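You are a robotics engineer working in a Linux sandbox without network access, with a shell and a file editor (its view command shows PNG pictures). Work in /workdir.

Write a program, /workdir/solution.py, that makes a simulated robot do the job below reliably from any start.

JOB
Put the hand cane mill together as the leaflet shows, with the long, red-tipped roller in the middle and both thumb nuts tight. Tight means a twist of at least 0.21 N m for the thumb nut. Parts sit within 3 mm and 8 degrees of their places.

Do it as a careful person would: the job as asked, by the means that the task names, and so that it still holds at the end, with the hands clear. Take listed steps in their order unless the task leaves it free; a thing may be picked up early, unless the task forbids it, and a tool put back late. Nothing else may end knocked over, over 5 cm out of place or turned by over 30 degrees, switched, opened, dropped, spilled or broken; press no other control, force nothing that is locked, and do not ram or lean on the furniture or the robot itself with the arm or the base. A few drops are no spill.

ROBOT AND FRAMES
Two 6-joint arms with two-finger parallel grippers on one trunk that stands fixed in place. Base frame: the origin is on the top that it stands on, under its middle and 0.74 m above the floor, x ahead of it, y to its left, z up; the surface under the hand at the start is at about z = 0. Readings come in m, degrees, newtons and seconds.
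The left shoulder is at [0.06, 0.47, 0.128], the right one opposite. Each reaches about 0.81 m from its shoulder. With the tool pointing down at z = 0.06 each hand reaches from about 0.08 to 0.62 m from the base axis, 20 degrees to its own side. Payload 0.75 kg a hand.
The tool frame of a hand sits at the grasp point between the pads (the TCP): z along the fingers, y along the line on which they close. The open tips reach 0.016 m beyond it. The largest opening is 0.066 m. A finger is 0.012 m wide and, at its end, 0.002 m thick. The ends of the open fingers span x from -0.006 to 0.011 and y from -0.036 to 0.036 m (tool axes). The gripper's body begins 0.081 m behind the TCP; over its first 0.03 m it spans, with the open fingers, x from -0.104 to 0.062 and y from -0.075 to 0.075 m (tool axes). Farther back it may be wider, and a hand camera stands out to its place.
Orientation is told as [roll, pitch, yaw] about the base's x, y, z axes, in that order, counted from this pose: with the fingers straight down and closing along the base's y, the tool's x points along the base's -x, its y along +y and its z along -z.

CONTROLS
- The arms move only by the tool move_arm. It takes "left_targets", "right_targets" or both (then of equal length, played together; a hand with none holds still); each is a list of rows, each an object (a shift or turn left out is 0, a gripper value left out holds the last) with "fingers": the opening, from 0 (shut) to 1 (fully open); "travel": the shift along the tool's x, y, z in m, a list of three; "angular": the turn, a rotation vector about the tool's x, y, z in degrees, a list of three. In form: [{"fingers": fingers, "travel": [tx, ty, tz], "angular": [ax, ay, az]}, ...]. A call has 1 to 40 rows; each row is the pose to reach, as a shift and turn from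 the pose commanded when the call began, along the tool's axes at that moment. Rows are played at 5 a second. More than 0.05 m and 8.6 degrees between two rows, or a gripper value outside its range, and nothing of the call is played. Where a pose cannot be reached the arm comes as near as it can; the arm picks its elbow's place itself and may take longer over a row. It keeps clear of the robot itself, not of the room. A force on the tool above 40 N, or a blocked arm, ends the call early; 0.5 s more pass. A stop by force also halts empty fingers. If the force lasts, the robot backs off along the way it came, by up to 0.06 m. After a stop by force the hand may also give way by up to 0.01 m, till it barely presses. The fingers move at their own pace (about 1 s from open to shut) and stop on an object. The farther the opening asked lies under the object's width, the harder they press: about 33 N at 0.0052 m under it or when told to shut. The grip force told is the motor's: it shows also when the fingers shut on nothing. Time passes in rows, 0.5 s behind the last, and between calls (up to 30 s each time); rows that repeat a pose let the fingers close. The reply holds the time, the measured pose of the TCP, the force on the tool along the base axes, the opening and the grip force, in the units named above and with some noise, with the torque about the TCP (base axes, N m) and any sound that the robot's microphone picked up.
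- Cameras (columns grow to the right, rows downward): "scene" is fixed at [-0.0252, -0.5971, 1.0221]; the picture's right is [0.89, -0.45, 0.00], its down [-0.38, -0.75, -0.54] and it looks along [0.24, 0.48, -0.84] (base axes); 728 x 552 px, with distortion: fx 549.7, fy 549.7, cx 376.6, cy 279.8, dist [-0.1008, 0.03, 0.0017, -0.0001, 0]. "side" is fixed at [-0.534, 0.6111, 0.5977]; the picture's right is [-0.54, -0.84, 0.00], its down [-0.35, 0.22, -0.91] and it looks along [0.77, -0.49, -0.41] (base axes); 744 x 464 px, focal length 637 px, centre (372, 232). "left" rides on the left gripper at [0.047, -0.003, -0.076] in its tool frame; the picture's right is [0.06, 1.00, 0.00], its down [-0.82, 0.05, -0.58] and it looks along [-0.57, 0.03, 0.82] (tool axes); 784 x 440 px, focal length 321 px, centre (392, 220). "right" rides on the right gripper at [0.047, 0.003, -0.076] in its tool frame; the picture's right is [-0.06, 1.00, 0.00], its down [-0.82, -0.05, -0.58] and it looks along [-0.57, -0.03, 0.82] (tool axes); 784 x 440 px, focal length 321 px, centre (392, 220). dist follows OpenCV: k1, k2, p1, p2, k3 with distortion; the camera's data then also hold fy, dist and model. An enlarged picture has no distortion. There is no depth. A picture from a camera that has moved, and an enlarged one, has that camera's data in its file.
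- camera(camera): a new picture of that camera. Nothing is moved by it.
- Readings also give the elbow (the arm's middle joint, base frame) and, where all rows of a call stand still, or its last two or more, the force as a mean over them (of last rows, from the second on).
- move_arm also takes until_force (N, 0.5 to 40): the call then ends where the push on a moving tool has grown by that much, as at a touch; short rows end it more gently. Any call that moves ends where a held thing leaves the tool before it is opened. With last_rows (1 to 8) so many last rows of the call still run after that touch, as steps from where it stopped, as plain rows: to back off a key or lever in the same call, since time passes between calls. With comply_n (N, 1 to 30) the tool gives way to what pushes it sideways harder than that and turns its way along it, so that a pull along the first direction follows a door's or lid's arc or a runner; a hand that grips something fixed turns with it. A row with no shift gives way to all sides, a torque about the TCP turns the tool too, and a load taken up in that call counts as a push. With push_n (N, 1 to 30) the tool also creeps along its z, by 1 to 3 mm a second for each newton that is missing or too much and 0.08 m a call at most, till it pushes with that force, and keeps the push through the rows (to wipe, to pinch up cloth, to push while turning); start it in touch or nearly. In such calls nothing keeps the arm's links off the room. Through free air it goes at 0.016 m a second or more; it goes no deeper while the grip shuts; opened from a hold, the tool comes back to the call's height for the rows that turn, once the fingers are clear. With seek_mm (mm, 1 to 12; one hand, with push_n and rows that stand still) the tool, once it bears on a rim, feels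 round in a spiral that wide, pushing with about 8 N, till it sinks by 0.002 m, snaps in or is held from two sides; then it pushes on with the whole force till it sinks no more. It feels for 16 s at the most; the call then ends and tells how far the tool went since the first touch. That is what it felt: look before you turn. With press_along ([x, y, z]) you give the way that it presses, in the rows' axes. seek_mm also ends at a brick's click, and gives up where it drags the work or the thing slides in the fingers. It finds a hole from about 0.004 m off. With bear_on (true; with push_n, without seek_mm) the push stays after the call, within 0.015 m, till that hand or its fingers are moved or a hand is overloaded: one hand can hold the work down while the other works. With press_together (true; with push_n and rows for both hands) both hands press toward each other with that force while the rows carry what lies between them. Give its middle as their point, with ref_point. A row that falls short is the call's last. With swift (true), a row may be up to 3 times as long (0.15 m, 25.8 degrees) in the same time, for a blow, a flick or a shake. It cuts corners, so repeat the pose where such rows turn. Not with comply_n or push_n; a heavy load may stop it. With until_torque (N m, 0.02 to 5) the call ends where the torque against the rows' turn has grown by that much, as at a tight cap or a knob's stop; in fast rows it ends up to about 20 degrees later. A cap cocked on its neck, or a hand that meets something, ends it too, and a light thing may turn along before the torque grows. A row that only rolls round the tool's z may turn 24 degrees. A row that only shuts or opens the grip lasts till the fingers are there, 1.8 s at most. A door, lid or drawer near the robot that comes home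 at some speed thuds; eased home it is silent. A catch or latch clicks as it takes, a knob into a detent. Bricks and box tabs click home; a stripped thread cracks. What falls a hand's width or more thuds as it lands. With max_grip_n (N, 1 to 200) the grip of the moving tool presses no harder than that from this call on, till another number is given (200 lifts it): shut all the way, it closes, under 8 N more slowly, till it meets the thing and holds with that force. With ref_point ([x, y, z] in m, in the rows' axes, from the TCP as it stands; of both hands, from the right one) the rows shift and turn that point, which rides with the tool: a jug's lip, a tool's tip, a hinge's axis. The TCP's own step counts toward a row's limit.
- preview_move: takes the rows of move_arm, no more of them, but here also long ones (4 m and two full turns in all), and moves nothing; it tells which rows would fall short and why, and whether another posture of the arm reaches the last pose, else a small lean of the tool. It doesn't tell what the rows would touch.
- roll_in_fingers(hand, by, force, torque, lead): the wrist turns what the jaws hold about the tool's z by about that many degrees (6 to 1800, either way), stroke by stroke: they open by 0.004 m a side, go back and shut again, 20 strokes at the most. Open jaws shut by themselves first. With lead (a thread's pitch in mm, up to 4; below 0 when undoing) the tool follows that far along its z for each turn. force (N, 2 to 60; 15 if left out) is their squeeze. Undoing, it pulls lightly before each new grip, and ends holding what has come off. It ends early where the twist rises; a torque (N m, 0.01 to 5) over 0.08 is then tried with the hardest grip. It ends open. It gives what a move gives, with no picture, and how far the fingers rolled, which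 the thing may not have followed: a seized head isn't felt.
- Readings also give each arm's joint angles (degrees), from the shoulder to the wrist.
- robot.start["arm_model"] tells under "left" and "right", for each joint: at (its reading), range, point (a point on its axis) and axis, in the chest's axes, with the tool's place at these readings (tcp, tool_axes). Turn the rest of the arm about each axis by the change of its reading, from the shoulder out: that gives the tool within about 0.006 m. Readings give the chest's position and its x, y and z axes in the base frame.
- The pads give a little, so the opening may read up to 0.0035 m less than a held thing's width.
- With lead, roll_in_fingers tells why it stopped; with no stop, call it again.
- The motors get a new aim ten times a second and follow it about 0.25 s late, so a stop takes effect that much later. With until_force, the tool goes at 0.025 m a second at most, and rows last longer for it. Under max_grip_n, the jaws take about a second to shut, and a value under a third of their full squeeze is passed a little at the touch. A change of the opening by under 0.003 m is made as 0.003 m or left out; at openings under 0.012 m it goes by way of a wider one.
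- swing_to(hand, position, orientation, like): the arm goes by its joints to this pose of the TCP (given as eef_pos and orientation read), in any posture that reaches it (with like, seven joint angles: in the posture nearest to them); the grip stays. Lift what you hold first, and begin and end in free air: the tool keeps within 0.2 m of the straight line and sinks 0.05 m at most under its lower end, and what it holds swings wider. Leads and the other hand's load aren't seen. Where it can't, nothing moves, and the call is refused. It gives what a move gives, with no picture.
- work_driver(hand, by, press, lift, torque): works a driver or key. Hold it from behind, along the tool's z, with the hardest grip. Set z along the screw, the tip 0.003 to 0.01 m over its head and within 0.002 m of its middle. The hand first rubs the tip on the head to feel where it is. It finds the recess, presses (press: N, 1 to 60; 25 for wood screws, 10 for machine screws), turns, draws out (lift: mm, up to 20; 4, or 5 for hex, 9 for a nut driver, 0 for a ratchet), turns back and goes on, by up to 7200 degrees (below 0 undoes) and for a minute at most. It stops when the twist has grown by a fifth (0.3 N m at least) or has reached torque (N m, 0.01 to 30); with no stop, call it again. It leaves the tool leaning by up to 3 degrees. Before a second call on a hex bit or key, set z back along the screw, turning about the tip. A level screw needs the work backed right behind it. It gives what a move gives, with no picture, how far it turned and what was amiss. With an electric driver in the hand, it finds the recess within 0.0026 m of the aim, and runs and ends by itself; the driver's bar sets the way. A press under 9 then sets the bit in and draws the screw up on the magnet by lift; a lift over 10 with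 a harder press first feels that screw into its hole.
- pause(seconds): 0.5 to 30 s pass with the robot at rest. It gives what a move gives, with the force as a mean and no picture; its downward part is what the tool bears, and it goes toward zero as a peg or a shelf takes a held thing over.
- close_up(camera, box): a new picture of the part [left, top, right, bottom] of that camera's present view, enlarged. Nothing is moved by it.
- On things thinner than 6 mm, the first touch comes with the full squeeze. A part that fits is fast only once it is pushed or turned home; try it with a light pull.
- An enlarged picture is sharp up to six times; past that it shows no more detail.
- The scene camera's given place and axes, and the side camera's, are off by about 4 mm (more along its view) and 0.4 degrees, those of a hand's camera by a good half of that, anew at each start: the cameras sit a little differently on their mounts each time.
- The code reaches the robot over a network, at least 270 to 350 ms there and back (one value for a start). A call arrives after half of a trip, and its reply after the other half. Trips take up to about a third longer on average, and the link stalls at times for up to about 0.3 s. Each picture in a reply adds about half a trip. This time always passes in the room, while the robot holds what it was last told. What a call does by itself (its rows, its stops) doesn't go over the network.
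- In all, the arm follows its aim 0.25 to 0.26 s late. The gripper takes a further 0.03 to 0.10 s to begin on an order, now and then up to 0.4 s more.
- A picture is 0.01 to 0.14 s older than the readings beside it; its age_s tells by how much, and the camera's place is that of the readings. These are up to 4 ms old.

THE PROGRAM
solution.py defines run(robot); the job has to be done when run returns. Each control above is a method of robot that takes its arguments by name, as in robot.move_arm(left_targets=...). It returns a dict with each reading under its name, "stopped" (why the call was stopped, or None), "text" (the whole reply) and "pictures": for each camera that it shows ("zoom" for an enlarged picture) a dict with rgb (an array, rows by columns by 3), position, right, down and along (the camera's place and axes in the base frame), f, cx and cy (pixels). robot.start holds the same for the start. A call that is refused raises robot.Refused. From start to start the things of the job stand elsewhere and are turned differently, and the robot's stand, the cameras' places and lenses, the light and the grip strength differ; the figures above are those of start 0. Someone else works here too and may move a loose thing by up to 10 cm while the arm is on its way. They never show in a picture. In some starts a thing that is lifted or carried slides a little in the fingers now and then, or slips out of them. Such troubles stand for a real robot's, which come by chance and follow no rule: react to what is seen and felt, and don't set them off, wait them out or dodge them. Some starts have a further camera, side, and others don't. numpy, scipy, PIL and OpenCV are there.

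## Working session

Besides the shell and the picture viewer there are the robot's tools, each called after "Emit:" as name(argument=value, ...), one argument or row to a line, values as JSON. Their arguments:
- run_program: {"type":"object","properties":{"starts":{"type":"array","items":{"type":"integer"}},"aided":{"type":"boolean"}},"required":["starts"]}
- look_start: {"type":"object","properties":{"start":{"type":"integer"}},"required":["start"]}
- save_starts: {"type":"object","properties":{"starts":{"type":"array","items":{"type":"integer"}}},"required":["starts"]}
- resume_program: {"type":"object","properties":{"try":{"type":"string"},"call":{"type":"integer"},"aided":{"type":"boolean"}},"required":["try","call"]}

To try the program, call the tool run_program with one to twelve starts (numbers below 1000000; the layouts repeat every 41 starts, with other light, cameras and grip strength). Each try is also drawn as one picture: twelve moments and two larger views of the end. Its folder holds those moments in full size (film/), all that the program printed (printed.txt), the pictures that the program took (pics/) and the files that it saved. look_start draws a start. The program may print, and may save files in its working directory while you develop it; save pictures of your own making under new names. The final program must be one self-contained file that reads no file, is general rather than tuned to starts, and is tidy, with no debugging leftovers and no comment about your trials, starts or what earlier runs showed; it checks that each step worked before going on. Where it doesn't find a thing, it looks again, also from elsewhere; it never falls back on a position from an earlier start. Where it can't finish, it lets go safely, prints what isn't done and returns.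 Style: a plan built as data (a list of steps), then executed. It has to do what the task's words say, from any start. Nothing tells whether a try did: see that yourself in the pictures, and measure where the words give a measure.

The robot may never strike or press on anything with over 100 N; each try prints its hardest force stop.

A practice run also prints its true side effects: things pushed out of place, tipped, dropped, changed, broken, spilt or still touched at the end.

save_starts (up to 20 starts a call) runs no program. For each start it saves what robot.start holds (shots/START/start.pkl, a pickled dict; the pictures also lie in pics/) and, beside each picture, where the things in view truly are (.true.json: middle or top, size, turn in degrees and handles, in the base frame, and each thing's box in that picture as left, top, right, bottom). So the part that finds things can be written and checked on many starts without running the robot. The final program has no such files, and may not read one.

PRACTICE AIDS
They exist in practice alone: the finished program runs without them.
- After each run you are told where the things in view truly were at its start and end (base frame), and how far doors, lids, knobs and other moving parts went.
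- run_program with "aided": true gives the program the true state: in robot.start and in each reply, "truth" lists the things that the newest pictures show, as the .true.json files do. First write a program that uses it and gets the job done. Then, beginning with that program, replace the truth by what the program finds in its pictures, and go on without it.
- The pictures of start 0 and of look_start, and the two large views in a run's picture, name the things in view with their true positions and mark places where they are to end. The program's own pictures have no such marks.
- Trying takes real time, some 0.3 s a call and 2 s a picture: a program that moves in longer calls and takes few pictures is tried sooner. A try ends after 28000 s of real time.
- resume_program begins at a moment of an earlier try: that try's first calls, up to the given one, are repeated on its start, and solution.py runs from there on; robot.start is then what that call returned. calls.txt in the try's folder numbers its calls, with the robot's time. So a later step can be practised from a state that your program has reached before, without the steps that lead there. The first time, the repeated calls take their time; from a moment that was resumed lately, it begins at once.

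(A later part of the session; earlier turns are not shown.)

View /workdir/tmp/v.jpg

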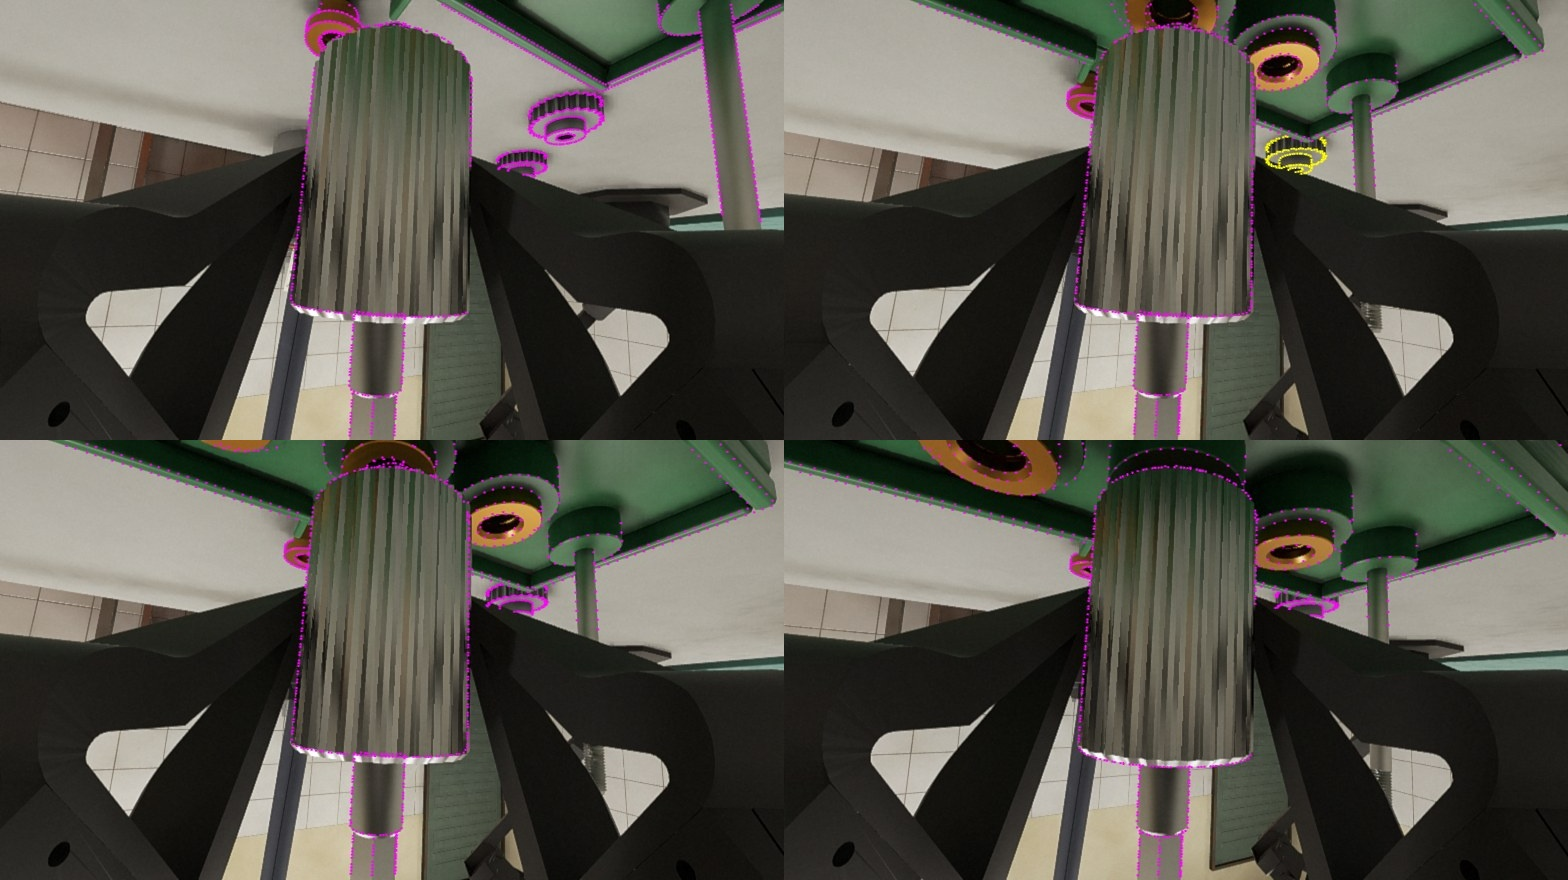

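```bash
cd /workdir && wc -l src/*.py && cat src/1_frames.py src/4_arms.py
```

```text
   95 src/1_frames.py
  348 src/2_shapes.py
  281 src/3_vision.py
  226 src/4_arms.py
  148 src/5_world.py
  106 src/6_search.py
  236 src/7_planning.py
  208 src/8_workplace.py
  424 src/9_job.py
 2072 total
"""Puts the hand cane mill together.

The parts are found by matching edge models to the pictures.  The same matches calibrate the
arms, whose readings are off by degrees.  The job is the list PLAN; each of its steps picks a
part up (handing it on by way of the table where one grip will not do), fits it and checks it.

Lengths are in mm and angles in degrees.  A pose is a 4 x 4 matrix; a twist is a small change of
pose, a shift followed by a rotation vector in radians.
"""
import contextlib
import functools
import itertools
import math
from collections import Counter
from dataclasses import dataclass, replace

import cv2
import numpy as np
from scipy.linalg import block_diag
from scipy.spatial import ConvexHull
from scipy.spatial.transform import Rotation

X, Y, Z = 0, 1, 2
RANDOM = np.random.default_rng(0)


class Trouble(Exception):
    """Something went otherwise than planned; the step may be tried again."""


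# ---------------------------------------------------------------- poses

def shift(x=0, y=0, z=0):
    offset = np.stack(np.broadcast_arrays(x, y, z), -1)
    pose = np.tile(np.eye(4), offset.shape[:-1] + (1, 1))
    pose[..., :3, 3] = offset
    return pose


def spin(axis, degrees):
    angle = np.radians(degrees)
    pose = np.tile(np.eye(4), np.shape(angle) + (1, 1))
    i, j = (axis + 1) % 3, (axis + 2) % 3
    pose[..., i, i] = pose[..., j, j] = np.cos(angle)
    pose[..., j, i], pose[..., i, j] = np.sin(angle), -np.sin(angle)
    return pose


inverse = np.linalg.inv
IDENTITY = np.eye(4)
DOWNWARD = spin(Y, 180)


def apply(pose, points):
    return np.asarray(points) @ np.swapaxes(pose[..., :3, :3], -1, -2) + pose[..., None, :3, 3]


def nudge(pose, twist):
    moved = pose.copy()
    moved[:3, :3] = cv2.Rodrigues(np.asarray(twist[3:], float))[0] @ pose[:3, :3]
    moved[:3, 3] += twist[:3]
    return moved


def twist_from(start, end):
    turn = Rotation.from_matrix(end[:3, :3] @ start[:3, :3].T)
    return np.r_[end[:3, 3] - start[:3, 3], turn.as_rotvec()]


def spread(mm, degrees):
    """Standard deviations of a twist."""
    return np.r_[np.broadcast_to(mm, 3), np.radians(np.broadcast_to(degrees, 3))]


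def lean(pose, axis=Z):
    """Angle between an axis of the pose and the vertical."""
    return np.degrees(np.arccos(np.clip(pose[..., Z, axis], -1, 1)))


def heading(pose):
    return math.degrees(math.atan2(pose[Y, X], pose[X, X]))


def distance(a, b):
    return np.linalg.norm(np.subtract(a, b), axis=-1)


def nearest(poses, pose):
    """The one of these poses that is turned most like a given one."""
    return poses[(poses[:, :3, :3] * pose[:3, :3]).sum((1, 2)).argmax()]


def alike(a, b, mm, degrees):
    twist = twist_from(a, b)
    return np.linalg.norm(twist[:3]) < mm and np.degrees(np.linalg.norm(twist[3:])) < degrees
# ---------------------------------------------------------------- cameras and arms

class Camera:
    """A fixed camera; `errors` says how far it sits from where it is said to be."""
    doubt = spread(5, 0.5)

    def __init__(self, robot, name):
        self.robot, self.name = robot, name
        self.errors = np.zeros(len(self.doubt))

    def picture(self, arms, box=None):
        """A new picture, or an enlarged part of one, in which these arms may stand in the way."""
        if box is None:
            data = self.robot.camera(camera=self.name)['pictures'][self.name]
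        else:
            data = self.robot.close_up(camera=self.name, box=[float(v) for v in box])['pictures']['zoom']
        back = inverse(self.view(read_camera_pose(data)))
        arms = sorted(arms, key=lambda arm: arm is not self)
        return Picture(self, data, [(shape, back @ pose) for arm in arms for shape, pose in arm.solids(arm is self)])

    def view(self, read_pose, change=0):
        """Where the camera truly is when its pose reads so."""
        return nudge(read_pose, self.errors + change)

    def correct(self, change):
        self.errors = self.errors + change


UPPER_ARM, CROOK, FOREARM, HAND = math.hypot(60, 300), math.degrees(math.atan2(60, 300)), 300, 200
FULL_GAP = 66
BACK_OFF = 55   # how far from a grasp the hand comes in and goes out
LOAD = 2        # where in an arm's solids the held part stands
JOINT_LOW, JOINT_HIGH = np.array([-64, -98, 27, -120, 12, -169]), np.array([75.5, 66, 168, 120, 123, 169])
JOINT_EASE = np.array([4, 10, 22, 40, 15, 8])       # so near a limit a posture counts as strained
JOINT_LEVER = np.array([8, 8, 5, 3.5, 3.5, 1.3])    # mm that the hand moves per degree


class Arm(Camera):
    """An arm and its camera.  Its errors are joint offsets and twists of its foot and its camera."""
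    doubt = np.r_[1.2, 0.5, 0.6, 3.5, 1.2, 3.5, spread((4, 4, 1), 0.35), spread(2.5, 0.25)]

    def __init__(self, robot, name):
        super().__init__(robot, name)
        self.side = -1 if name == 'left' else 1
        self.shoulder = shift(60, -470 * self.side, 128)
        self.lag = np.zeros(6)      # what the joints trail by, beyond sag and friction
        self.load = None            # the part that it holds
        self.shut = False
        self.note(robot.start)
        self.aim = self.read_pose   # the commanded pose, to which rows are relative
        self.astray = True          # whether that pose is known only roughly
        self.lens = inverse(self.read_pose) @ read_camera_pose(robot.start['pictures'][name])

    def links(self, joints):
        """Poses of the elbow, the wrist and the tool, seen from the shoulder."""
        q = np.moveaxis(joints, -1, 0)
        elbow = spin(Z, self.side * q[0]) @ spin(Y, q[1]) @ shift(60, 0, 300) @ spin(Y, q[2] - 90)
        wrist = elbow @ shift(FOREARM) @ spin(X, self.side * q[3]) @ spin(Y, q[4]) @ spin(X, self.side * q[5])
        return elbow, wrist, wrist @ shift(HAND) @ spin(Y, 90)

    def solve(self, tool):
        """Joints for tool poses seen from the shoulder; not a number where out of reach."""
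        x, y, z = np.moveaxis(tool[..., :3, 3] - HAND * tool[..., :3, Z], -1, 0)
        span = np.sqrt(x * x + y * y + z * z)
        with np.errstate(invalid='ignore'):
            rise = np.arccos((UPPER_ARM ** 2 + span ** 2 - FOREARM ** 2) / (2 * UPPER_ARM * span))
            bend = np.arccos((UPPER_ARM ** 2 + FOREARM ** 2 - span ** 2) / (2 * UPPER_ARM * FOREARM))
        waist = np.degrees(np.arctan2(y, x))
        shoulder = np.degrees(np.arctan2(np.hypot(x, y), z) - rise) - CROOK
        elbow = 180 + CROOK - np.degrees(bend)
        rest = spin(Y, 90 - shoulder - elbow) @ spin(Z, -waist) @ tool @ spin(Y, -90)
        return np.stack([self.side * waist, shoulder, elbow,
                         self.side * np.degrees(np.arctan2(rest[..., 1, 0], -rest[..., 2, 0])),
                         np.degrees(np.arccos(np.clip(rest[..., 0, 0], -1, 1))),
                         self.side * np.degrees(np.arctan2(rest[..., 0, 1], rest[..., 0, 2]))], -1)

    @property
    def foot(self):
        return nudge(self.shoulder, self.errors[6:12])

    @property
    def mount(self):
        return nudge(self.lens, self.errors[12:])

    def pose_at(self, joints):
        """Where the tool truly is when the joints read so."""
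        return self.foot @ self.links(joints + self.errors[:6])[-1]

    def joints_for(self, tool):
        return self.solve(inverse(self.foot) @ tool) - self.errors[:6]

    @property
    def pose(self):
        return self.pose_at(self.joints)

    def view(self, read_pose, change=0):
        errors = self.errors + change
        joints = self.solve(inverse(self.shoulder) @ read_pose @ inverse(self.lens))
        tool = nudge(self.shoulder, errors[6:12]) @ self.links(joints + errors[:6])[-1]
        return tool @ nudge(self.lens, errors[12:])

    def solids(self, own_view=False):
        """The (shape, pose) of its fingers, of what they hold and, but for its own view, of the rest."""
        tool = self.pose
        solids = [(FINGER, tool @ pose) for pose in finger_poses(self.gap)]
        if self.load:
            solids.append((self.load.kind.shape, tool @ self.load.in_hand))
        if not own_view:
            forearm = self.foot @ self.links(self.joints)[0]
            upper_arm = forearm @ spin(Y, CROOK - self.joints[2]) @ shift(-UPPER_ARM)
            solids += [(PALM, tool), (LIMB, forearm), (LIMB, upper_arm)]
        return solids

    @property
    def skin(self):
        """Points on the hand and then on what it holds, in the tool's frame."""
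        held = [apply(self.load.in_hand, self.load.kind.shape.skin(9))] if self.load else []
        return np.concatenate([hand_skin(round(self.gap), 14), *held])

    @staticmethod
    def strain(joints):
        """0 for an easy posture, more near the limits and infinite beyond them."""
        slack = np.minimum(joints - JOINT_LOW, JOINT_HIGH - joints) / JOINT_EASE
        return np.where((slack > 0).all(-1), (np.clip(1 - slack, 0, 1) ** 2).sum(-1), np.inf)

    def crowding(self, joints, skin):
        """0 for a hand well away from the arm's own foot, more where the robot may refuse to go."""
        x, y, z = apply(self.links(joints)[-1], skin).T
        return (max(0, 12 - np.maximum(np.hypot(x, y) - 110, z + 53).min()) / 5) ** 2

    def reaches(self, tool):
        return np.isfinite(self.strain(self.joints_for(tool)))

    def note(self, reply):
        roll, pitch, yaw = reply[self.name + '_orientation']
        place = shift(*np.multiply(reply[self.name + '_eef_pos'], 1000))
        self.read_pose = place @ spin(Z, yaw) @ spin(Y, pitch) @ spin(X, roll) @ DOWNWARD
        self.joints = self.solve(inverse(self.shoulder) @ self.read_pose)
        self.gap = 1000 * reply[self.name + '_finger_gap']
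        return reply

    def lose_aim(self):
        self.aim, self.astray = self.read_pose, True

    def swing(self, joints):
        """Goes to a posture by the robot's own means, after which the commanded pose is known."""
        aim = self.shoulder @ self.links(joints)[-1]
        angles = Rotation.from_matrix((aim @ DOWNWARD)[:3, :3]).as_euler('xyz', degrees=True)
        reply = self.note(self.robot.swing_to(hand=self.name, position=(aim[:3, 3] / 1000).tolist(),
                                              orientation=angles.tolist(), like=np.insert(joints, 2, 0).tolist()))
        self.aim, self.astray = aim, False
        self.check(reply)

    def check(self, reply):
        if reply['stopped'] or 'out of reach' in reply['text']:
            self.lose_aim()
            raise Trouble(f"{self.name} arm stopped: {reply['stopped'] or 'out of reach'}")

    def send(self, aims, **settings):
        rows = []
        for aim in aims:
            twist = twist_from(IDENTITY, inverse(self.aim) @ aim)
            rows.append(dict(travel=(twist[:3] / 1000).tolist(), angular=np.degrees(twist[3:]).tolist(), **settings))
        reply = self.note(self.robot.move_arm(**{self.name + '_targets': rows}))
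        self.aim = aims[-1]
        self.check(reply)

    def set_gap(self, gap):
        self.shut = gap == 0
        self.send([self.aim] * 2, fingers=float(np.clip(gap / FULL_GAP, 0, 1)))

    def roll(self, gap, degrees, **limits):
        """Sets the fingers and rolls the hand; gives the twist that it ends with, or None if a limit ended it."""
        angles = np.linspace(0, degrees, int(abs(degrees) / 23) + 2)[1:]
        rows = [dict(fingers=gap / FULL_GAP)] * 2 + [dict(angular=[0, 0, float(angle)]) for angle in angles]
        self.shut = gap == 0
        reply = self.note(self.robot.move_arm(**{self.name + '_targets': rows}, **limits))
        if reply['stopped']:
            return self.lose_aim()
        self.aim = self.aim @ spin(Z, degrees)
        return -self.read_pose[:3, Z] @ reply[self.name + '_wrist_torque']

    def roll_to(self, gap, angle, **limits):
        return self.roll(gap, angle - self.side * self.joints[5], **limits)

    def play(self, path, change, learn=True):
        """Runs through postures, leading each joint by its sag and its friction."""
        sag = 0.0036 * (np.linalg.norm(self.links(path)[1][:, :2, 3], axis=1, keepdims=True) - 80)
        centre = path - self.lag - sag * (0, 1, 0, 0, 0, 0) - (0, 0, 0.45, 0, 0, 0)
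        friction = (0.15, 0.55, 0.5, 0.15, 0.15, 0.1) + sag * (0, 0.4, 0, 0, 0, 0)
        way = change * JOINT_LEVER
        led = centre + friction * np.clip(way / (0.1 * np.abs(way).max() + 1e-9), -1, 1)
        self.send(self.shoulder @ self.links(np.r_[led, led[[-1, -1]], centre[-1:]])[-1])
        if learn:
            self.lag = self.lag + 0.4 * np.clip(self.joints - path[-1], -1.5, 1.5)

    def travel(self, joints):
        """A smooth move, straight in the joints."""
        start, change = self.joints, joints - self.joints
        poses = self.pose_at(start + np.linspace(0, 1, 9)[:, None] * change)
        steps = np.array([twist_from(a, b) for a, b in zip(poses, poses[1:])])
        rows = 8 * max(np.linalg.norm(steps[:, :3], axis=1).max() / 21,
                       np.degrees(np.linalg.norm(steps[:, 3:], axis=1)).max() / 4.4)
        pieces = int(rows / 33) + 1
        time = np.linspace(0, 1, int(rows / pieces) + 4)[1:, None]
        for piece in range(pieces):
            self.play(start + change * (piece + time * time * (3 - 2 * time)) / pieces, change)

    def glide(self, tool, pace=5, learn=True):
        """A slow move along a straight line, at `pace` mm a row."""
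        twist = twist_from(tool, self.pose)
        turn = np.degrees(np.linalg.norm(twist[3:]))
        if turn < 1:
            twist[3:] = 0
        rows = min(36, int(max(np.linalg.norm(twist[:3]) / pace, turn / 2.5)) + 1)
        path = self.joints_for(np.array([nudge(tool, twist * left) for left in np.linspace(1, 0, rows + 1)]))
        if np.isnan(path).any() or np.abs(np.diff(path, axis=0)).max() > 12:
            raise Trouble(f'{self.name} arm cannot move straight there')
        self.play(path[1:], path[-1] - path[0], learn)

    def back_off(self):
        """Draws the hand back from where it has let go, as far as it can."""
        tool = self.pose
        ways = np.array([tool @ shift(z=-BACK_OFF), shift(z=40) @ tool, tool @ shift(z=-25), shift(z=12) @ tool])
        if self.reaches(ways).any():
            self.glide(ways[self.reaches(ways).argmax()], 7)
```

```bash
cd /workdir && cat src/7_planning.py
```

```text
# ---------------------------------------------------------------- planning

TIGHT, ROOMY, WIDE = 2, 7, 18   # margins round obstacles


class Relief:
    """The height of all that stands on the table; things not yet found may reach up to `unknown`."""
    CELL, CORNER, CELLS = 2, np.array([-300, -1200]), np.array([650, 1200])

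    def __init__(self, solids, unknown=0):
        self.height, self.unknown, self.levels = np.zeros(self.CELLS, np.float32), unknown, {}
        for shape, pose in solids:
            for box, height in self.tops(shape, pose.round(3).tobytes()):
                self.height[box] = np.maximum(self.height[box], height)

    @classmethod
    def tops(cls, shape, pose_bytes):
        """For each solid of a shape, the cells under it and its height over them."""
        pose = np.frombuffer(pose_bytes).reshape(4, 4)
        back, tops = inverse(pose), []
        for solid, planes in zip(shape.solids, shape.planes):
            cells = cls.cells(apply(pose, solid.points))
            box = tuple(slice(low, high + 1) for low, high in zip(cells.min(0), cells.max(0)))
            places = np.moveaxis(np.mgrid[box], 0, -1) * cls.CELL + cls.CORNER
            enter, leave = pierce(planes, apply(back, np.insert(places, Z, 2000, -1)), -back[:3, Z])
            tops.append((box, np.where(leave > enter, 2000 - enter, 0).reshape(places.shape[:2])))
        return tops

    @classmethod
    def cells(cls, points):
        return np.clip(((points[..., :2] - cls.CORNER) / cls.CELL + 0.5).astype(int), 0, cls.CELLS - 1)

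    def clearances(self, points, *margins):
        """For each margin and set of points, how far the lowest is above things grown by the margin."""
        cells = self.cells(points) @ (self.CELLS[Y], 1)
        for margin in margins:
            if margin not in self.levels:
                disc = cv2.getStructuringElement(cv2.MORPH_ELLIPSE, (2 * round(margin / self.CELL) + 1,) * 2)
                self.levels[margin] = cv2.dilate(self.height, disc).ravel() + (WIDE if margin == WIDE else 0.3)
        return [(points[..., Z] - self.levels[margin][cells]).min(-1) for margin in margins]

    def touches(self, points, margin):
        return self.clearances(points, margin)[0] < 0

    def floor(self, spots):
        """Height of the level ground at each spot."""
        return cv2.morphologyEx(self.height, cv2.MORPH_OPEN, np.ones((9, 9), np.uint8))[tuple(self.cells(spots).T)]

    def room(self, spots):
        """How far each spot is from anything."""
        room = cv2.distanceTransform((self.height < 1).astype(np.uint8), cv2.DIST_L2, 5)
        return room[tuple(self.cells(spots).T)] * self.CELL


def forearm_points(arm, joints):
    """Points along the underside of the forearm."""
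    elbow, wrist, _ = arm.links(joints)
    share = np.linspace(0, 1, 8)[:, None]
    line = elbow[..., None, :3, 3] * share + wrist[..., None, :3, 3] * (1 - share)
    return line + arm.shoulder[:3, 3] - (0, 0, 25)


def opening(grip):
    return min(FULL_GAP, grip.width + 18)


@dataclass(eq=False)
class Site:
    """Where a part lies or is to go."""
    poses: np.ndarray       # of the part, all as good as each other
    way: tuple              # offsets through which it is carried there, or away backwards
    max_tilt: float = 53


def table_site(kind, pose):
    return Site(pose @ spin(Z, np.arange(kind.turns) * 360 / kind.turns), ((0, 0, 32), (0, 0, 0)))


def grip_costs(arm, site, holds, kind, relief):
    """For each grip, how awkward it is at a site (infinite if impossible), and the site's best pose."""
    tools = site.poses[:, None] @ np.array([grip.pose for grip in holds])
    tilt, slope = 180 - lean(tools), np.abs(90 - lean(tools, Y))
    costs = (tilt / kind.easy_tilt) ** 2 + (slope / 10) ** 2 + [grip.cost for grip in holds]
    costs[(tilt > site.max_tilt) | (slope > 25) | (lean(site.poses)[:, None] > [grip.max_lean for grip in holds])] = np.inf
    ways = np.stack([shift(*offset) @ tools for offset in site.way]
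                    + [shift(*site.way[-1]) @ tools @ shift(z=-BACK_OFF * share) for share in (0.4, 1)], 2)
    usable, joints = np.isfinite(costs), np.zeros(ways.shape[:3] + (6,))
    joints[usable] = arm.joints_for(ways[usable])
    costs += 0.5 * arm.strain(joints).max(2) + 0.05 * (joints[..., 0, 5] / 90) ** 2
    costs[~(np.ptp(joints[..., 5], axis=2) < 90) | np.isnan(costs)] = np.inf
    for column, grip in enumerate(holds):
        skin, unchecked = hand_skin(opening(grip), 7), np.isfinite(costs[:, column])
        while unchecked[row := costs[:, column].argmin()]:
            points, unchecked[row] = apply(ways[row, column], skin), False
            if relief.touches(points, TIGHT).any() or relief.touches(forearm_points(arm, joints[row, column]), WIDE).any():
                costs[row, column] = np.inf
            else:
                costs[row, column] += 0.6 * relief.touches(points[:, skin[:, Z] < 0], ROOMY).any()
                costs[row, column] += arm.crowding(joints[row, column, len(site.way) - 1], skin)
    return costs.min(0), site.poses[costs.argmin(0)]


def relay_sites(kind, rests, arms, relief):
    """Free places where a part can be put down, to be taken by the other hand or another way."""
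    spots = np.mgrid[130:520:10, -520:521:10].reshape(2, -1).T
    room, offsets = relief.room(spots), np.array([spots - arm.shoulder[:2, 3] for arm in arms])
    reach, waist = np.linalg.norm(offsets, axis=2), np.abs(np.degrees(np.arctan2(offsets[..., Y], offsets[..., X])))
    shared = (np.maximum(reach - 520, 0) + 8 * np.maximum(waist - 71, 0)).max(0)
    own = np.abs(reach - 420) + 3 * np.maximum(waist - 45, 0)
    sites = []
    for rest in rests:
        size = sweep(kind, rest)
        turns = range(0, 360, 30) if lean(rest) > 1 or kind.turns < 6 else (0,)
        for demerit, count in ((shared, 6 if len(turns) == 1 else 3), (own[0], 1), (own[1], 1)):
            order = np.argsort(demerit - 1.5 * np.minimum(room - size, 45))
            order = order[room[order] > size + 12]
            for spot in spots[order[thinned(spots[order], 45, count)]]:
                sites += [table_site(kind, shift(*spot) @ spin(Z, turn) @ rest) for turn in turns]
    return sites


HANDING_ON = 1.2    # cost of putting a part down and taking it again


class Itinerary:
    """What it costs to get a part to a goal, straight or by way of the table; with no goal, to any free place."""

    def __init__(self, kind, goal, arms, relief, upright):
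        self.kind, self.goal, self.arms, self.relief = kind, goal, arms, relief
        self.rests = (IDENTITY,) if upright else (IDENTITY, *resting(kind.shape, 90))

    def costs(self, site):
        """For each arm and grip, the cost of holding the part at a site, and its best pose there."""
        costs, poses = zip(*(grip_costs(arm, site, self.kind.grips, self.kind, self.relief) for arm in self.arms))
        return np.array(costs), np.array(poses)

    def direct(self):
        """The cost of fitting it, for each arm and grip."""
        return self.costs(self.goal)[0] if self.goal else np.full((len(self.arms), len(self.kind.grips)), np.inf)

    def relays(self):
        """Sites on the table, the costs of each arm and grip there, and the cost from there on."""
        sites = relay_sites(self.kind, self.rests, self.arms, self.relief)
        table = np.array([self.direct] + [self.costs(site)[0] for site in sites])
        onward = np.r_[0, np.full(len(sites), np.inf if self.goal else 0)]
        for _ in range(3 if self.goal else 0):
            onward[1:] = HANDING_ON + (table[1:] + (table + onward[:, None, None]).min(0)).min((1, 2))
        return sites, table[1:], onward[1:]

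    def totals(self, start):
        """The cost of the whole way, given that of holding the part first, for each arm and grip."""
        if (start + self.direct).min() < start.min() + HANDING_ON:
            return start + self.direct
        _, table, onward = self.relays
        return start + np.minimum(self.direct, (table + onward[:, None, None]).min(0, initial=np.inf))

    def next_stop(self, arm, grip, wanted):
        """The site to which a part in this grip had best go, the one wanted or a relay, and its pose there."""
        def option(site, onward=0):
            costs, poses = grip_costs(arm, site, [grip], self.kind, self.relief)
            return costs[0] + onward, site, poses[0]

        options = [option(wanted)] if wanted else []
        if not options or options[0][0] > HANDING_ON:
            sites, _, onward = self.relays
            options += map(option, sites, np.minimum(onward, 99))
        cost, site, pose = min(options, key=lambda option: option[0], default=(np.inf, None, None))
        if cost == np.inf:
            raise Trouble(f'nowhere to put the {self.kind.name}')
        return site, pose


def route(arm, goal, relief):
    """Postures through which the arm, with what it holds, gets clear to the goal posture."""
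    skin, hand = arm.skin, len(hand_skin(round(arm.gap), 14))

    def length(a, b):
        return np.linalg.norm((b - a) * JOINT_LEVER, axis=-1)

    def price(a, b):
        count = int(length(a, b) / 10) + 1
        joints = a + (b - a) * ((np.arange(count) + 0.5) / count)[:, None]
        points = apply(arm.pose_at(joints), skin)
        tight, roomy, wide = np.less(relief.clearances(points, TIGHT, ROOMY, WIDE), 0)
        lowest = points[:, :hand, Z].min(1)
        risk = (1000 * tight + 15 * roomy + 5 * wide + 15 * relief.touches(forearm_points(arm, joints), WIDE)
                + 0.8 * (lowest < 160) + 30 * (lowest < relief.unknown))
        return length(a, b) * (1 + risk.mean()) + 25

    def vias(end):
        tool, waist = arm.pose_at(end), spin(Z, arm.side * end[0])
        poses = [shift(*(tool[:3, 3] + waist[:3, :3] @ (-inward, 0, up))) @ waist @ spin(Y, -tilt) @ waist.T
                 @ shift(*-tool[:3, 3]) @ tool for up, inward, tilt in
                 itertools.product((0, 35, 75, 125, 180), (0, 50, 110, 180), (0, 22))][1:]
        joints = arm.joints_for(np.array(poses))
        joints = joints[np.isfinite(arm.strain(joints))]
        return [(end, 0)] + [(via, price(end, via)) for via in joints]

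    pairs = sorted(((first[1] + last[1] + length(first[0], last[0]), first, last)
                    for first, last in itertools.product(vias(arm.joints), vias(goal))), key=lambda pair: pair[0])
    hemmed_in = relief.touches(apply(arm.pose, skin), TIGHT)
    best, best_price = None, np.inf if hemmed_in else 7000 + pairs[0][0] + 2 * length(arm.joints, goal)
    for bound, (first, out), (last, back) in pairs[:400]:
        if bound > best_price:
            break
        total = out + back + price(first, last)
        if total < best_price:
            best, best_price = [first] * bool(out) + [last] * bool(back) + [goal], total
    if best is None:
        raise Trouble(f'no free way for the {arm.name} arm')
    return best


def viewpoint(arm, point, relief, ranges, slant=15, roll=None, anew=False):
    """Cost and posture of the best view of a point, about `slant` off the vertical, if asked from a new side."""
    yaw, tilt, reach = np.array(list(itertools.product(range(0, 360, 15), (-20, 0, 15, 30, 45), ranges))).T
    spot = arm.mount[:3, 3] + reach[:, None] * spin(Y, -14)[:3, Z]
    turn = spin(Z, yaw + RANDOM.uniform(0, 15)) @ spin(Y, tilt) @ DOWNWARD
    turn = np.concatenate([turn, turn @ spin(Z, 180), turn @ spin(Z, 90), turn @ spin(Z, -90)])
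    tools = shift(*point) @ turn @ np.tile(shift(*-spot.T), (4, 1, 1))
    joints = arm.joints_for(tools)
    costs = (arm.strain(joints) + ((180 - lean(tools @ spin(Y, -14)) - slant) / 20) ** 2
             + np.tile(reach / ranges[0], 4) + np.linalg.norm((joints - arm.joints) * JOINT_LEVER, axis=1) / 600)
    if anew:
        costs += 3 * (distance((tools @ arm.mount)[:, :3, 3], (arm.pose @ arm.mount)[:3, 3]) < 0.4 * reach.min())
    if roll is not None:
        costs += ((joints[:, 5] - roll) / 25) ** 2
    costs[~(tools[:, Z, 3] > relief.unknown + 16 + WIDE) | np.isnan(costs)] = np.inf
    for i in np.argsort(costs)[:min(60, np.isfinite(costs).sum())]:
        points = np.r_[apply(tools[i], hand_skin(FULL_GAP, 14)), forearm_points(arm, joints[i])]
        if not relief.touches(points, WIDE):
            return costs[i], joints[i]
    return np.inf, None
```

```bash
cd /workdir && cat src/8_workplace.py
```

```text
# ---------------------------------------------------------------- moving about and looking round

PARKED = np.array([-35, -38, 112, 0, 106, 0.])
MILL_AREA = (120, 560, -450, 450)
SCAN_POINTS = [(x, side * y, 0) for side in (1, -1) for x, y in ((150, 700), (470, 680), (480, 350), (160, 200))]
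FURNISHINGS, LOOK_ALIKES = (LEAFLET, BLOCK), (SHORT, LONG)
EASY_TO_SEE, HARD_TO_SEE = (PLATE, CRANK, BUSH, GEAR, TUBE), (NUT, SHORT, LONG)
CALIBRATION_VIEWS = ((0, 20), (80, 15), (150, 25), (60, 40), (-70, 20), (-20, 35))    # wrist roll, slant


class Workplace:
    """The arms, the cameras, and the things of the inventory as far as they have been found."""

    def __init__(self, robot, inventory):
        self.arms = [Arm(robot, name) for name in ('left', 'right')]
        self.cameras = [Camera(robot, name) for name in ('scene', 'side') if name in robot.start['pictures']]
        self.world = World(self.arms + self.cameras)
        self.inventory, self.base, self.pictures = inventory, None, []
        self.leads = []     # things that may be there, each with the radius in which to look

    def missing(self):
        return self.inventory - Counter(thing.kind for thing in self.world.things)

    def relief(self, *more):
        solids = self.world.solids() + list(more)
        for leaflet in self.world.of_kind(LEAFLET):
            behind = apply(leaflet.pose, (0, 96, 0))[0, X]
            solids.append((WALL, shift(10 * round(behind / 10))))
        return Relief(solids, max((kind.shape.corners[:, Z].max() + 20 for kind in self.missing()), default=0))

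    def go(self, arm, joints):
        """Takes an arm to a posture through free air, with the other one out of the way."""
        for other in self.arms:
            if other is not arm:
                self.park(other)
        self.follow_route(arm, joints)

    def follow_route(self, arm, joints):
        relief = self.relief()
        depth = -relief.clearances(apply(arm.pose, arm.skin), TIGHT)[0]
        clear = shift(z=min(depth + 8, 100)) @ arm.pose
        if depth > 0 and arm.reaches(clear):
            arm.glide(clear, 4, learn=False)
        if arm.astray:
            arm.swing(arm.joints)
        for via in route(arm, joints, relief):
            arm.travel(via)

    def park(self, arm):
        if np.abs(arm.joints - PARKED).max() > 6:
            self.follow_route(arm, PARKED)

    def clear_hands(self):
        for arm in self.arms:
            self.park(arm)

    def face(self, point, ranges, arms=None, **wishes):
        """Brings a free hand's camera to bear on a point, and gives that arm."""
        relief = self.relief()
        views = [(*viewpoint(arm, point, relief, ranges, **wishes), arm) for arm in arms or self.arms if not arm.load]
        _, joints, arm = min(views, key=lambda view: view[0])
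        if joints is None:
            raise Trouble(f'no view of {np.round(point)}')
        self.go(arm, joints)
        if arm.gap < FULL_GAP - 2:
            arm.set_gap(FULL_GAP)
        return arm

    def look(self, camera, but=None):
        """A new picture, with the landmarks in it learnt from."""
        picture = camera.picture(self.arms)
        self.world.learn(picture, but)
        return picture

    def close_up(self, whole, point, radius):
        """A new picture, by the camera of a whole one, of what lies round a point; None if out of view."""
        point = apply(inverse(whole.view), point)[0]
        if not whole.shows(point, -40):
            return None
        half = whole.size / 2 * np.clip(2 * radius * whole.focal / point[Z] / whole.size[X], 1 / 6, 1)
        middle = np.clip(whole.pixels(point), half, whole.size - half)
        return whole.camera.picture(self.arms, [*(middle - half), *(middle + half)])

    def fixed_views(self, points, radius):
        """Close-ups of these points by the fixed cameras, with the arms out of the way."""
        self.clear_hands()
        wholes = [camera.picture(self.arms) for camera in self.cameras]
        return list(filter(None, (self.close_up(whole, point, radius) for whole in wholes for point in points)))

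    def hand_views(self, points, radius=None):
        """Pictures of these points from above, or close-ups of what lies within a radius of them."""
        for point in points:
            with contextlib.suppress(Trouble):
                whole = self.look(self.face(point, (330, 380, 450, 540) if radius else (380, 330, 450, 540), anew=True))
                yield radius and self.close_up(whole, point, radius) or whole

    # ------------------------------------------------------------ finding things

    def find_mill(self):
        """Finds the base, by which everything else is measured, and calibrates the arms on it."""
        self.clear_hands()
        fixed = [camera.picture(self.arms) for camera in self.cameras]
        for picture in itertools.chain(fixed, self.hand_views([(300, y, 0) for y in (0, 200, -200)])):
            spots = likely_spots(BASE, MILL_AREA, self.relief(), [picture], 0)
            for _, guess in candidates(self.world, [picture], [Raster.covering(BASE, IDENTITY, spots)], 5):
                self.base = self.world.add(guess, spread((15, 15, 0.05), (0.01, 0.01, 3)))
                zoomed = self.close_up(picture, guess.middle, 260)
                if zoomed and self.world.observe(zoomed, guess).sound and self.calibrate():
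                    return
                self.world = World(self.arms + self.cameras)
        raise Trouble('cannot find the base of the mill')

    def calibrate(self):
        """Shows the base to each camera, to those on the hands from several postures; tells if they saw it."""
        for picture in self.fixed_views([self.base.middle], 260):
            self.world.learn(picture)
        self.pictures = []
        for arm in self.arms:
            seen = 0
            for roll, slant in CALIBRATION_VIEWS:
                self.face(apply(self.base.pose, (0, 0, 30))[0], (300, 360, 430), [arm], slant=slant, roll=roll)
                self.pictures.append(arm.picture(self.arms))
                seen += self.world.observe(self.pictures[-1], self.base).sound
            if seen < 0.6 * len(CALIBRATION_VIEWS):
                return False
        return True

    def scan(self):
        """Pictures of the whole table."""
        pictures = list(self.hand_views(SCAN_POINTS + RANDOM.uniform(-30, 30, (len(SCAN_POINTS), 3)) * (1, 1, 0)))
        return pictures + self.fixed_views([(x, y, 0) for x in (170, 480) for y in (-520, 0, 520)], 400)

    def survey(self):
        """Finds the rest of the inventory; the furnishings need not be there."""
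        pictures, self.pictures = self.pictures + self.scan(), []
        self.search_table(pictures, FURNISHINGS, usual_only=True)
        self.inventory -= Counter(kind for kind in self.missing() if kind in FURNISHINGS)
        for kinds in (EASY_TO_SEE, HARD_TO_SEE):
            self.search_table(pictures, kinds, usual_only=True)
        self.follow_leads()
        self.search_table(pictures, self.missing())
        self.follow_leads()
        if self.missing():
            self.search_table(self.scan(), self.missing())
            self.follow_leads()

    def unfitted(self, *kinds):
        """The parts found that are still to be fitted: those of these kinds, or all."""
        return [thing for thing in self.world.things
                if thing.kind.grips and not thing.fitted and (thing.kind in kinds or not kinds)]

    def loose(self, kind):
        """The parts of a kind that are still to be fitted, after looking for those that have gone astray."""
        for part in self.unfitted():
            if part.misses > 1:
                self.forget(part)
        self.follow_leads()
        if not self.unfitted(kind):
            self.search_table(self.scan(), self.missing())
            self.follow_leads()
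        if not self.unfitted(kind):
            raise Trouble(f'cannot find a {kind.name}')
        return self.unfitted(kind)

    def guesses(self, pictures, kinds, region, usual_only=False):
        """What the pictures may show of missing things, skipping what those found meanwhile rule out."""
        relief, rasters = self.relief(), []
        for kind in [kind for kind in kinds if self.missing()[kind]]:
            highest = 0 if usual_only and kind is not TUBE else 130
            spots = likely_spots(kind, region, relief, pictures, highest)
            rests = kind.rests[:1] if usual_only and kind not in LOOK_ALIKES else kind.rests
            rasters += [Raster.covering(kind, rest, spots) for rest in rests]
        close = region is not TABLE
        for support, guess in candidates(self.world, pictures, rasters, 3 if close else 5, close):
            if self.missing()[guess.kind] and not self.world.occupied(guess):
                yield support - guess.kind.seen, guess

    def search_table(self, pictures, kinds, usual_only=False):
        """Takes up what the pictures show beyond doubt, and notes the rest as leads."""
        for margin, guess in self.guesses(pictures, kinds, TABLE, usual_only):
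            if guess.kind in FURNISHINGS:
                if margin > 0:
                    self.world.add(guess)
            elif margin > 0.08 and guess.upright and guess.kind not in LOOK_ALIKES:
                self.world.add(guess)
            elif margin > -0.45 * guess.kind.seen:
                self.leads.append((guess, 60))

    def forget(self, thing):
        """Takes a thing that is not where it was for missing."""
        self.world.things.remove(thing)
        self.leads.append((thing, 150))

    def follow_leads(self):
        """Looks closely, from several sides, at each place where a missing thing may be."""
        searched = []
        while self.leads:
            lead, radius = self.leads.pop(0)
            kinds = LOOK_ALIKES if lead.kind in LOOK_ALIKES else (lead.kind,)
            x, y, _ = lead.middle
            if any(self.missing()[kind] for kind in kinds) and (radius > 60 or not self.world.occupied(lead)) \
                    and not any(kinds == other and distance((x, y), spot) < 35 for other, spot in searched):
                searched.append((kinds, (x, y)))
                size = radius + lead.kind.shape.radius
                pictures = list(self.hand_views([(x, y, 20)] * 2, size)) + self.fixed_views([(x, y, 20)], size)
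                for margin, guess in self.guesses(pictures, kinds, (x - radius, x + radius, y - radius, y + radius)):
                    if margin > 0:
                        self.world.add(guess)
```

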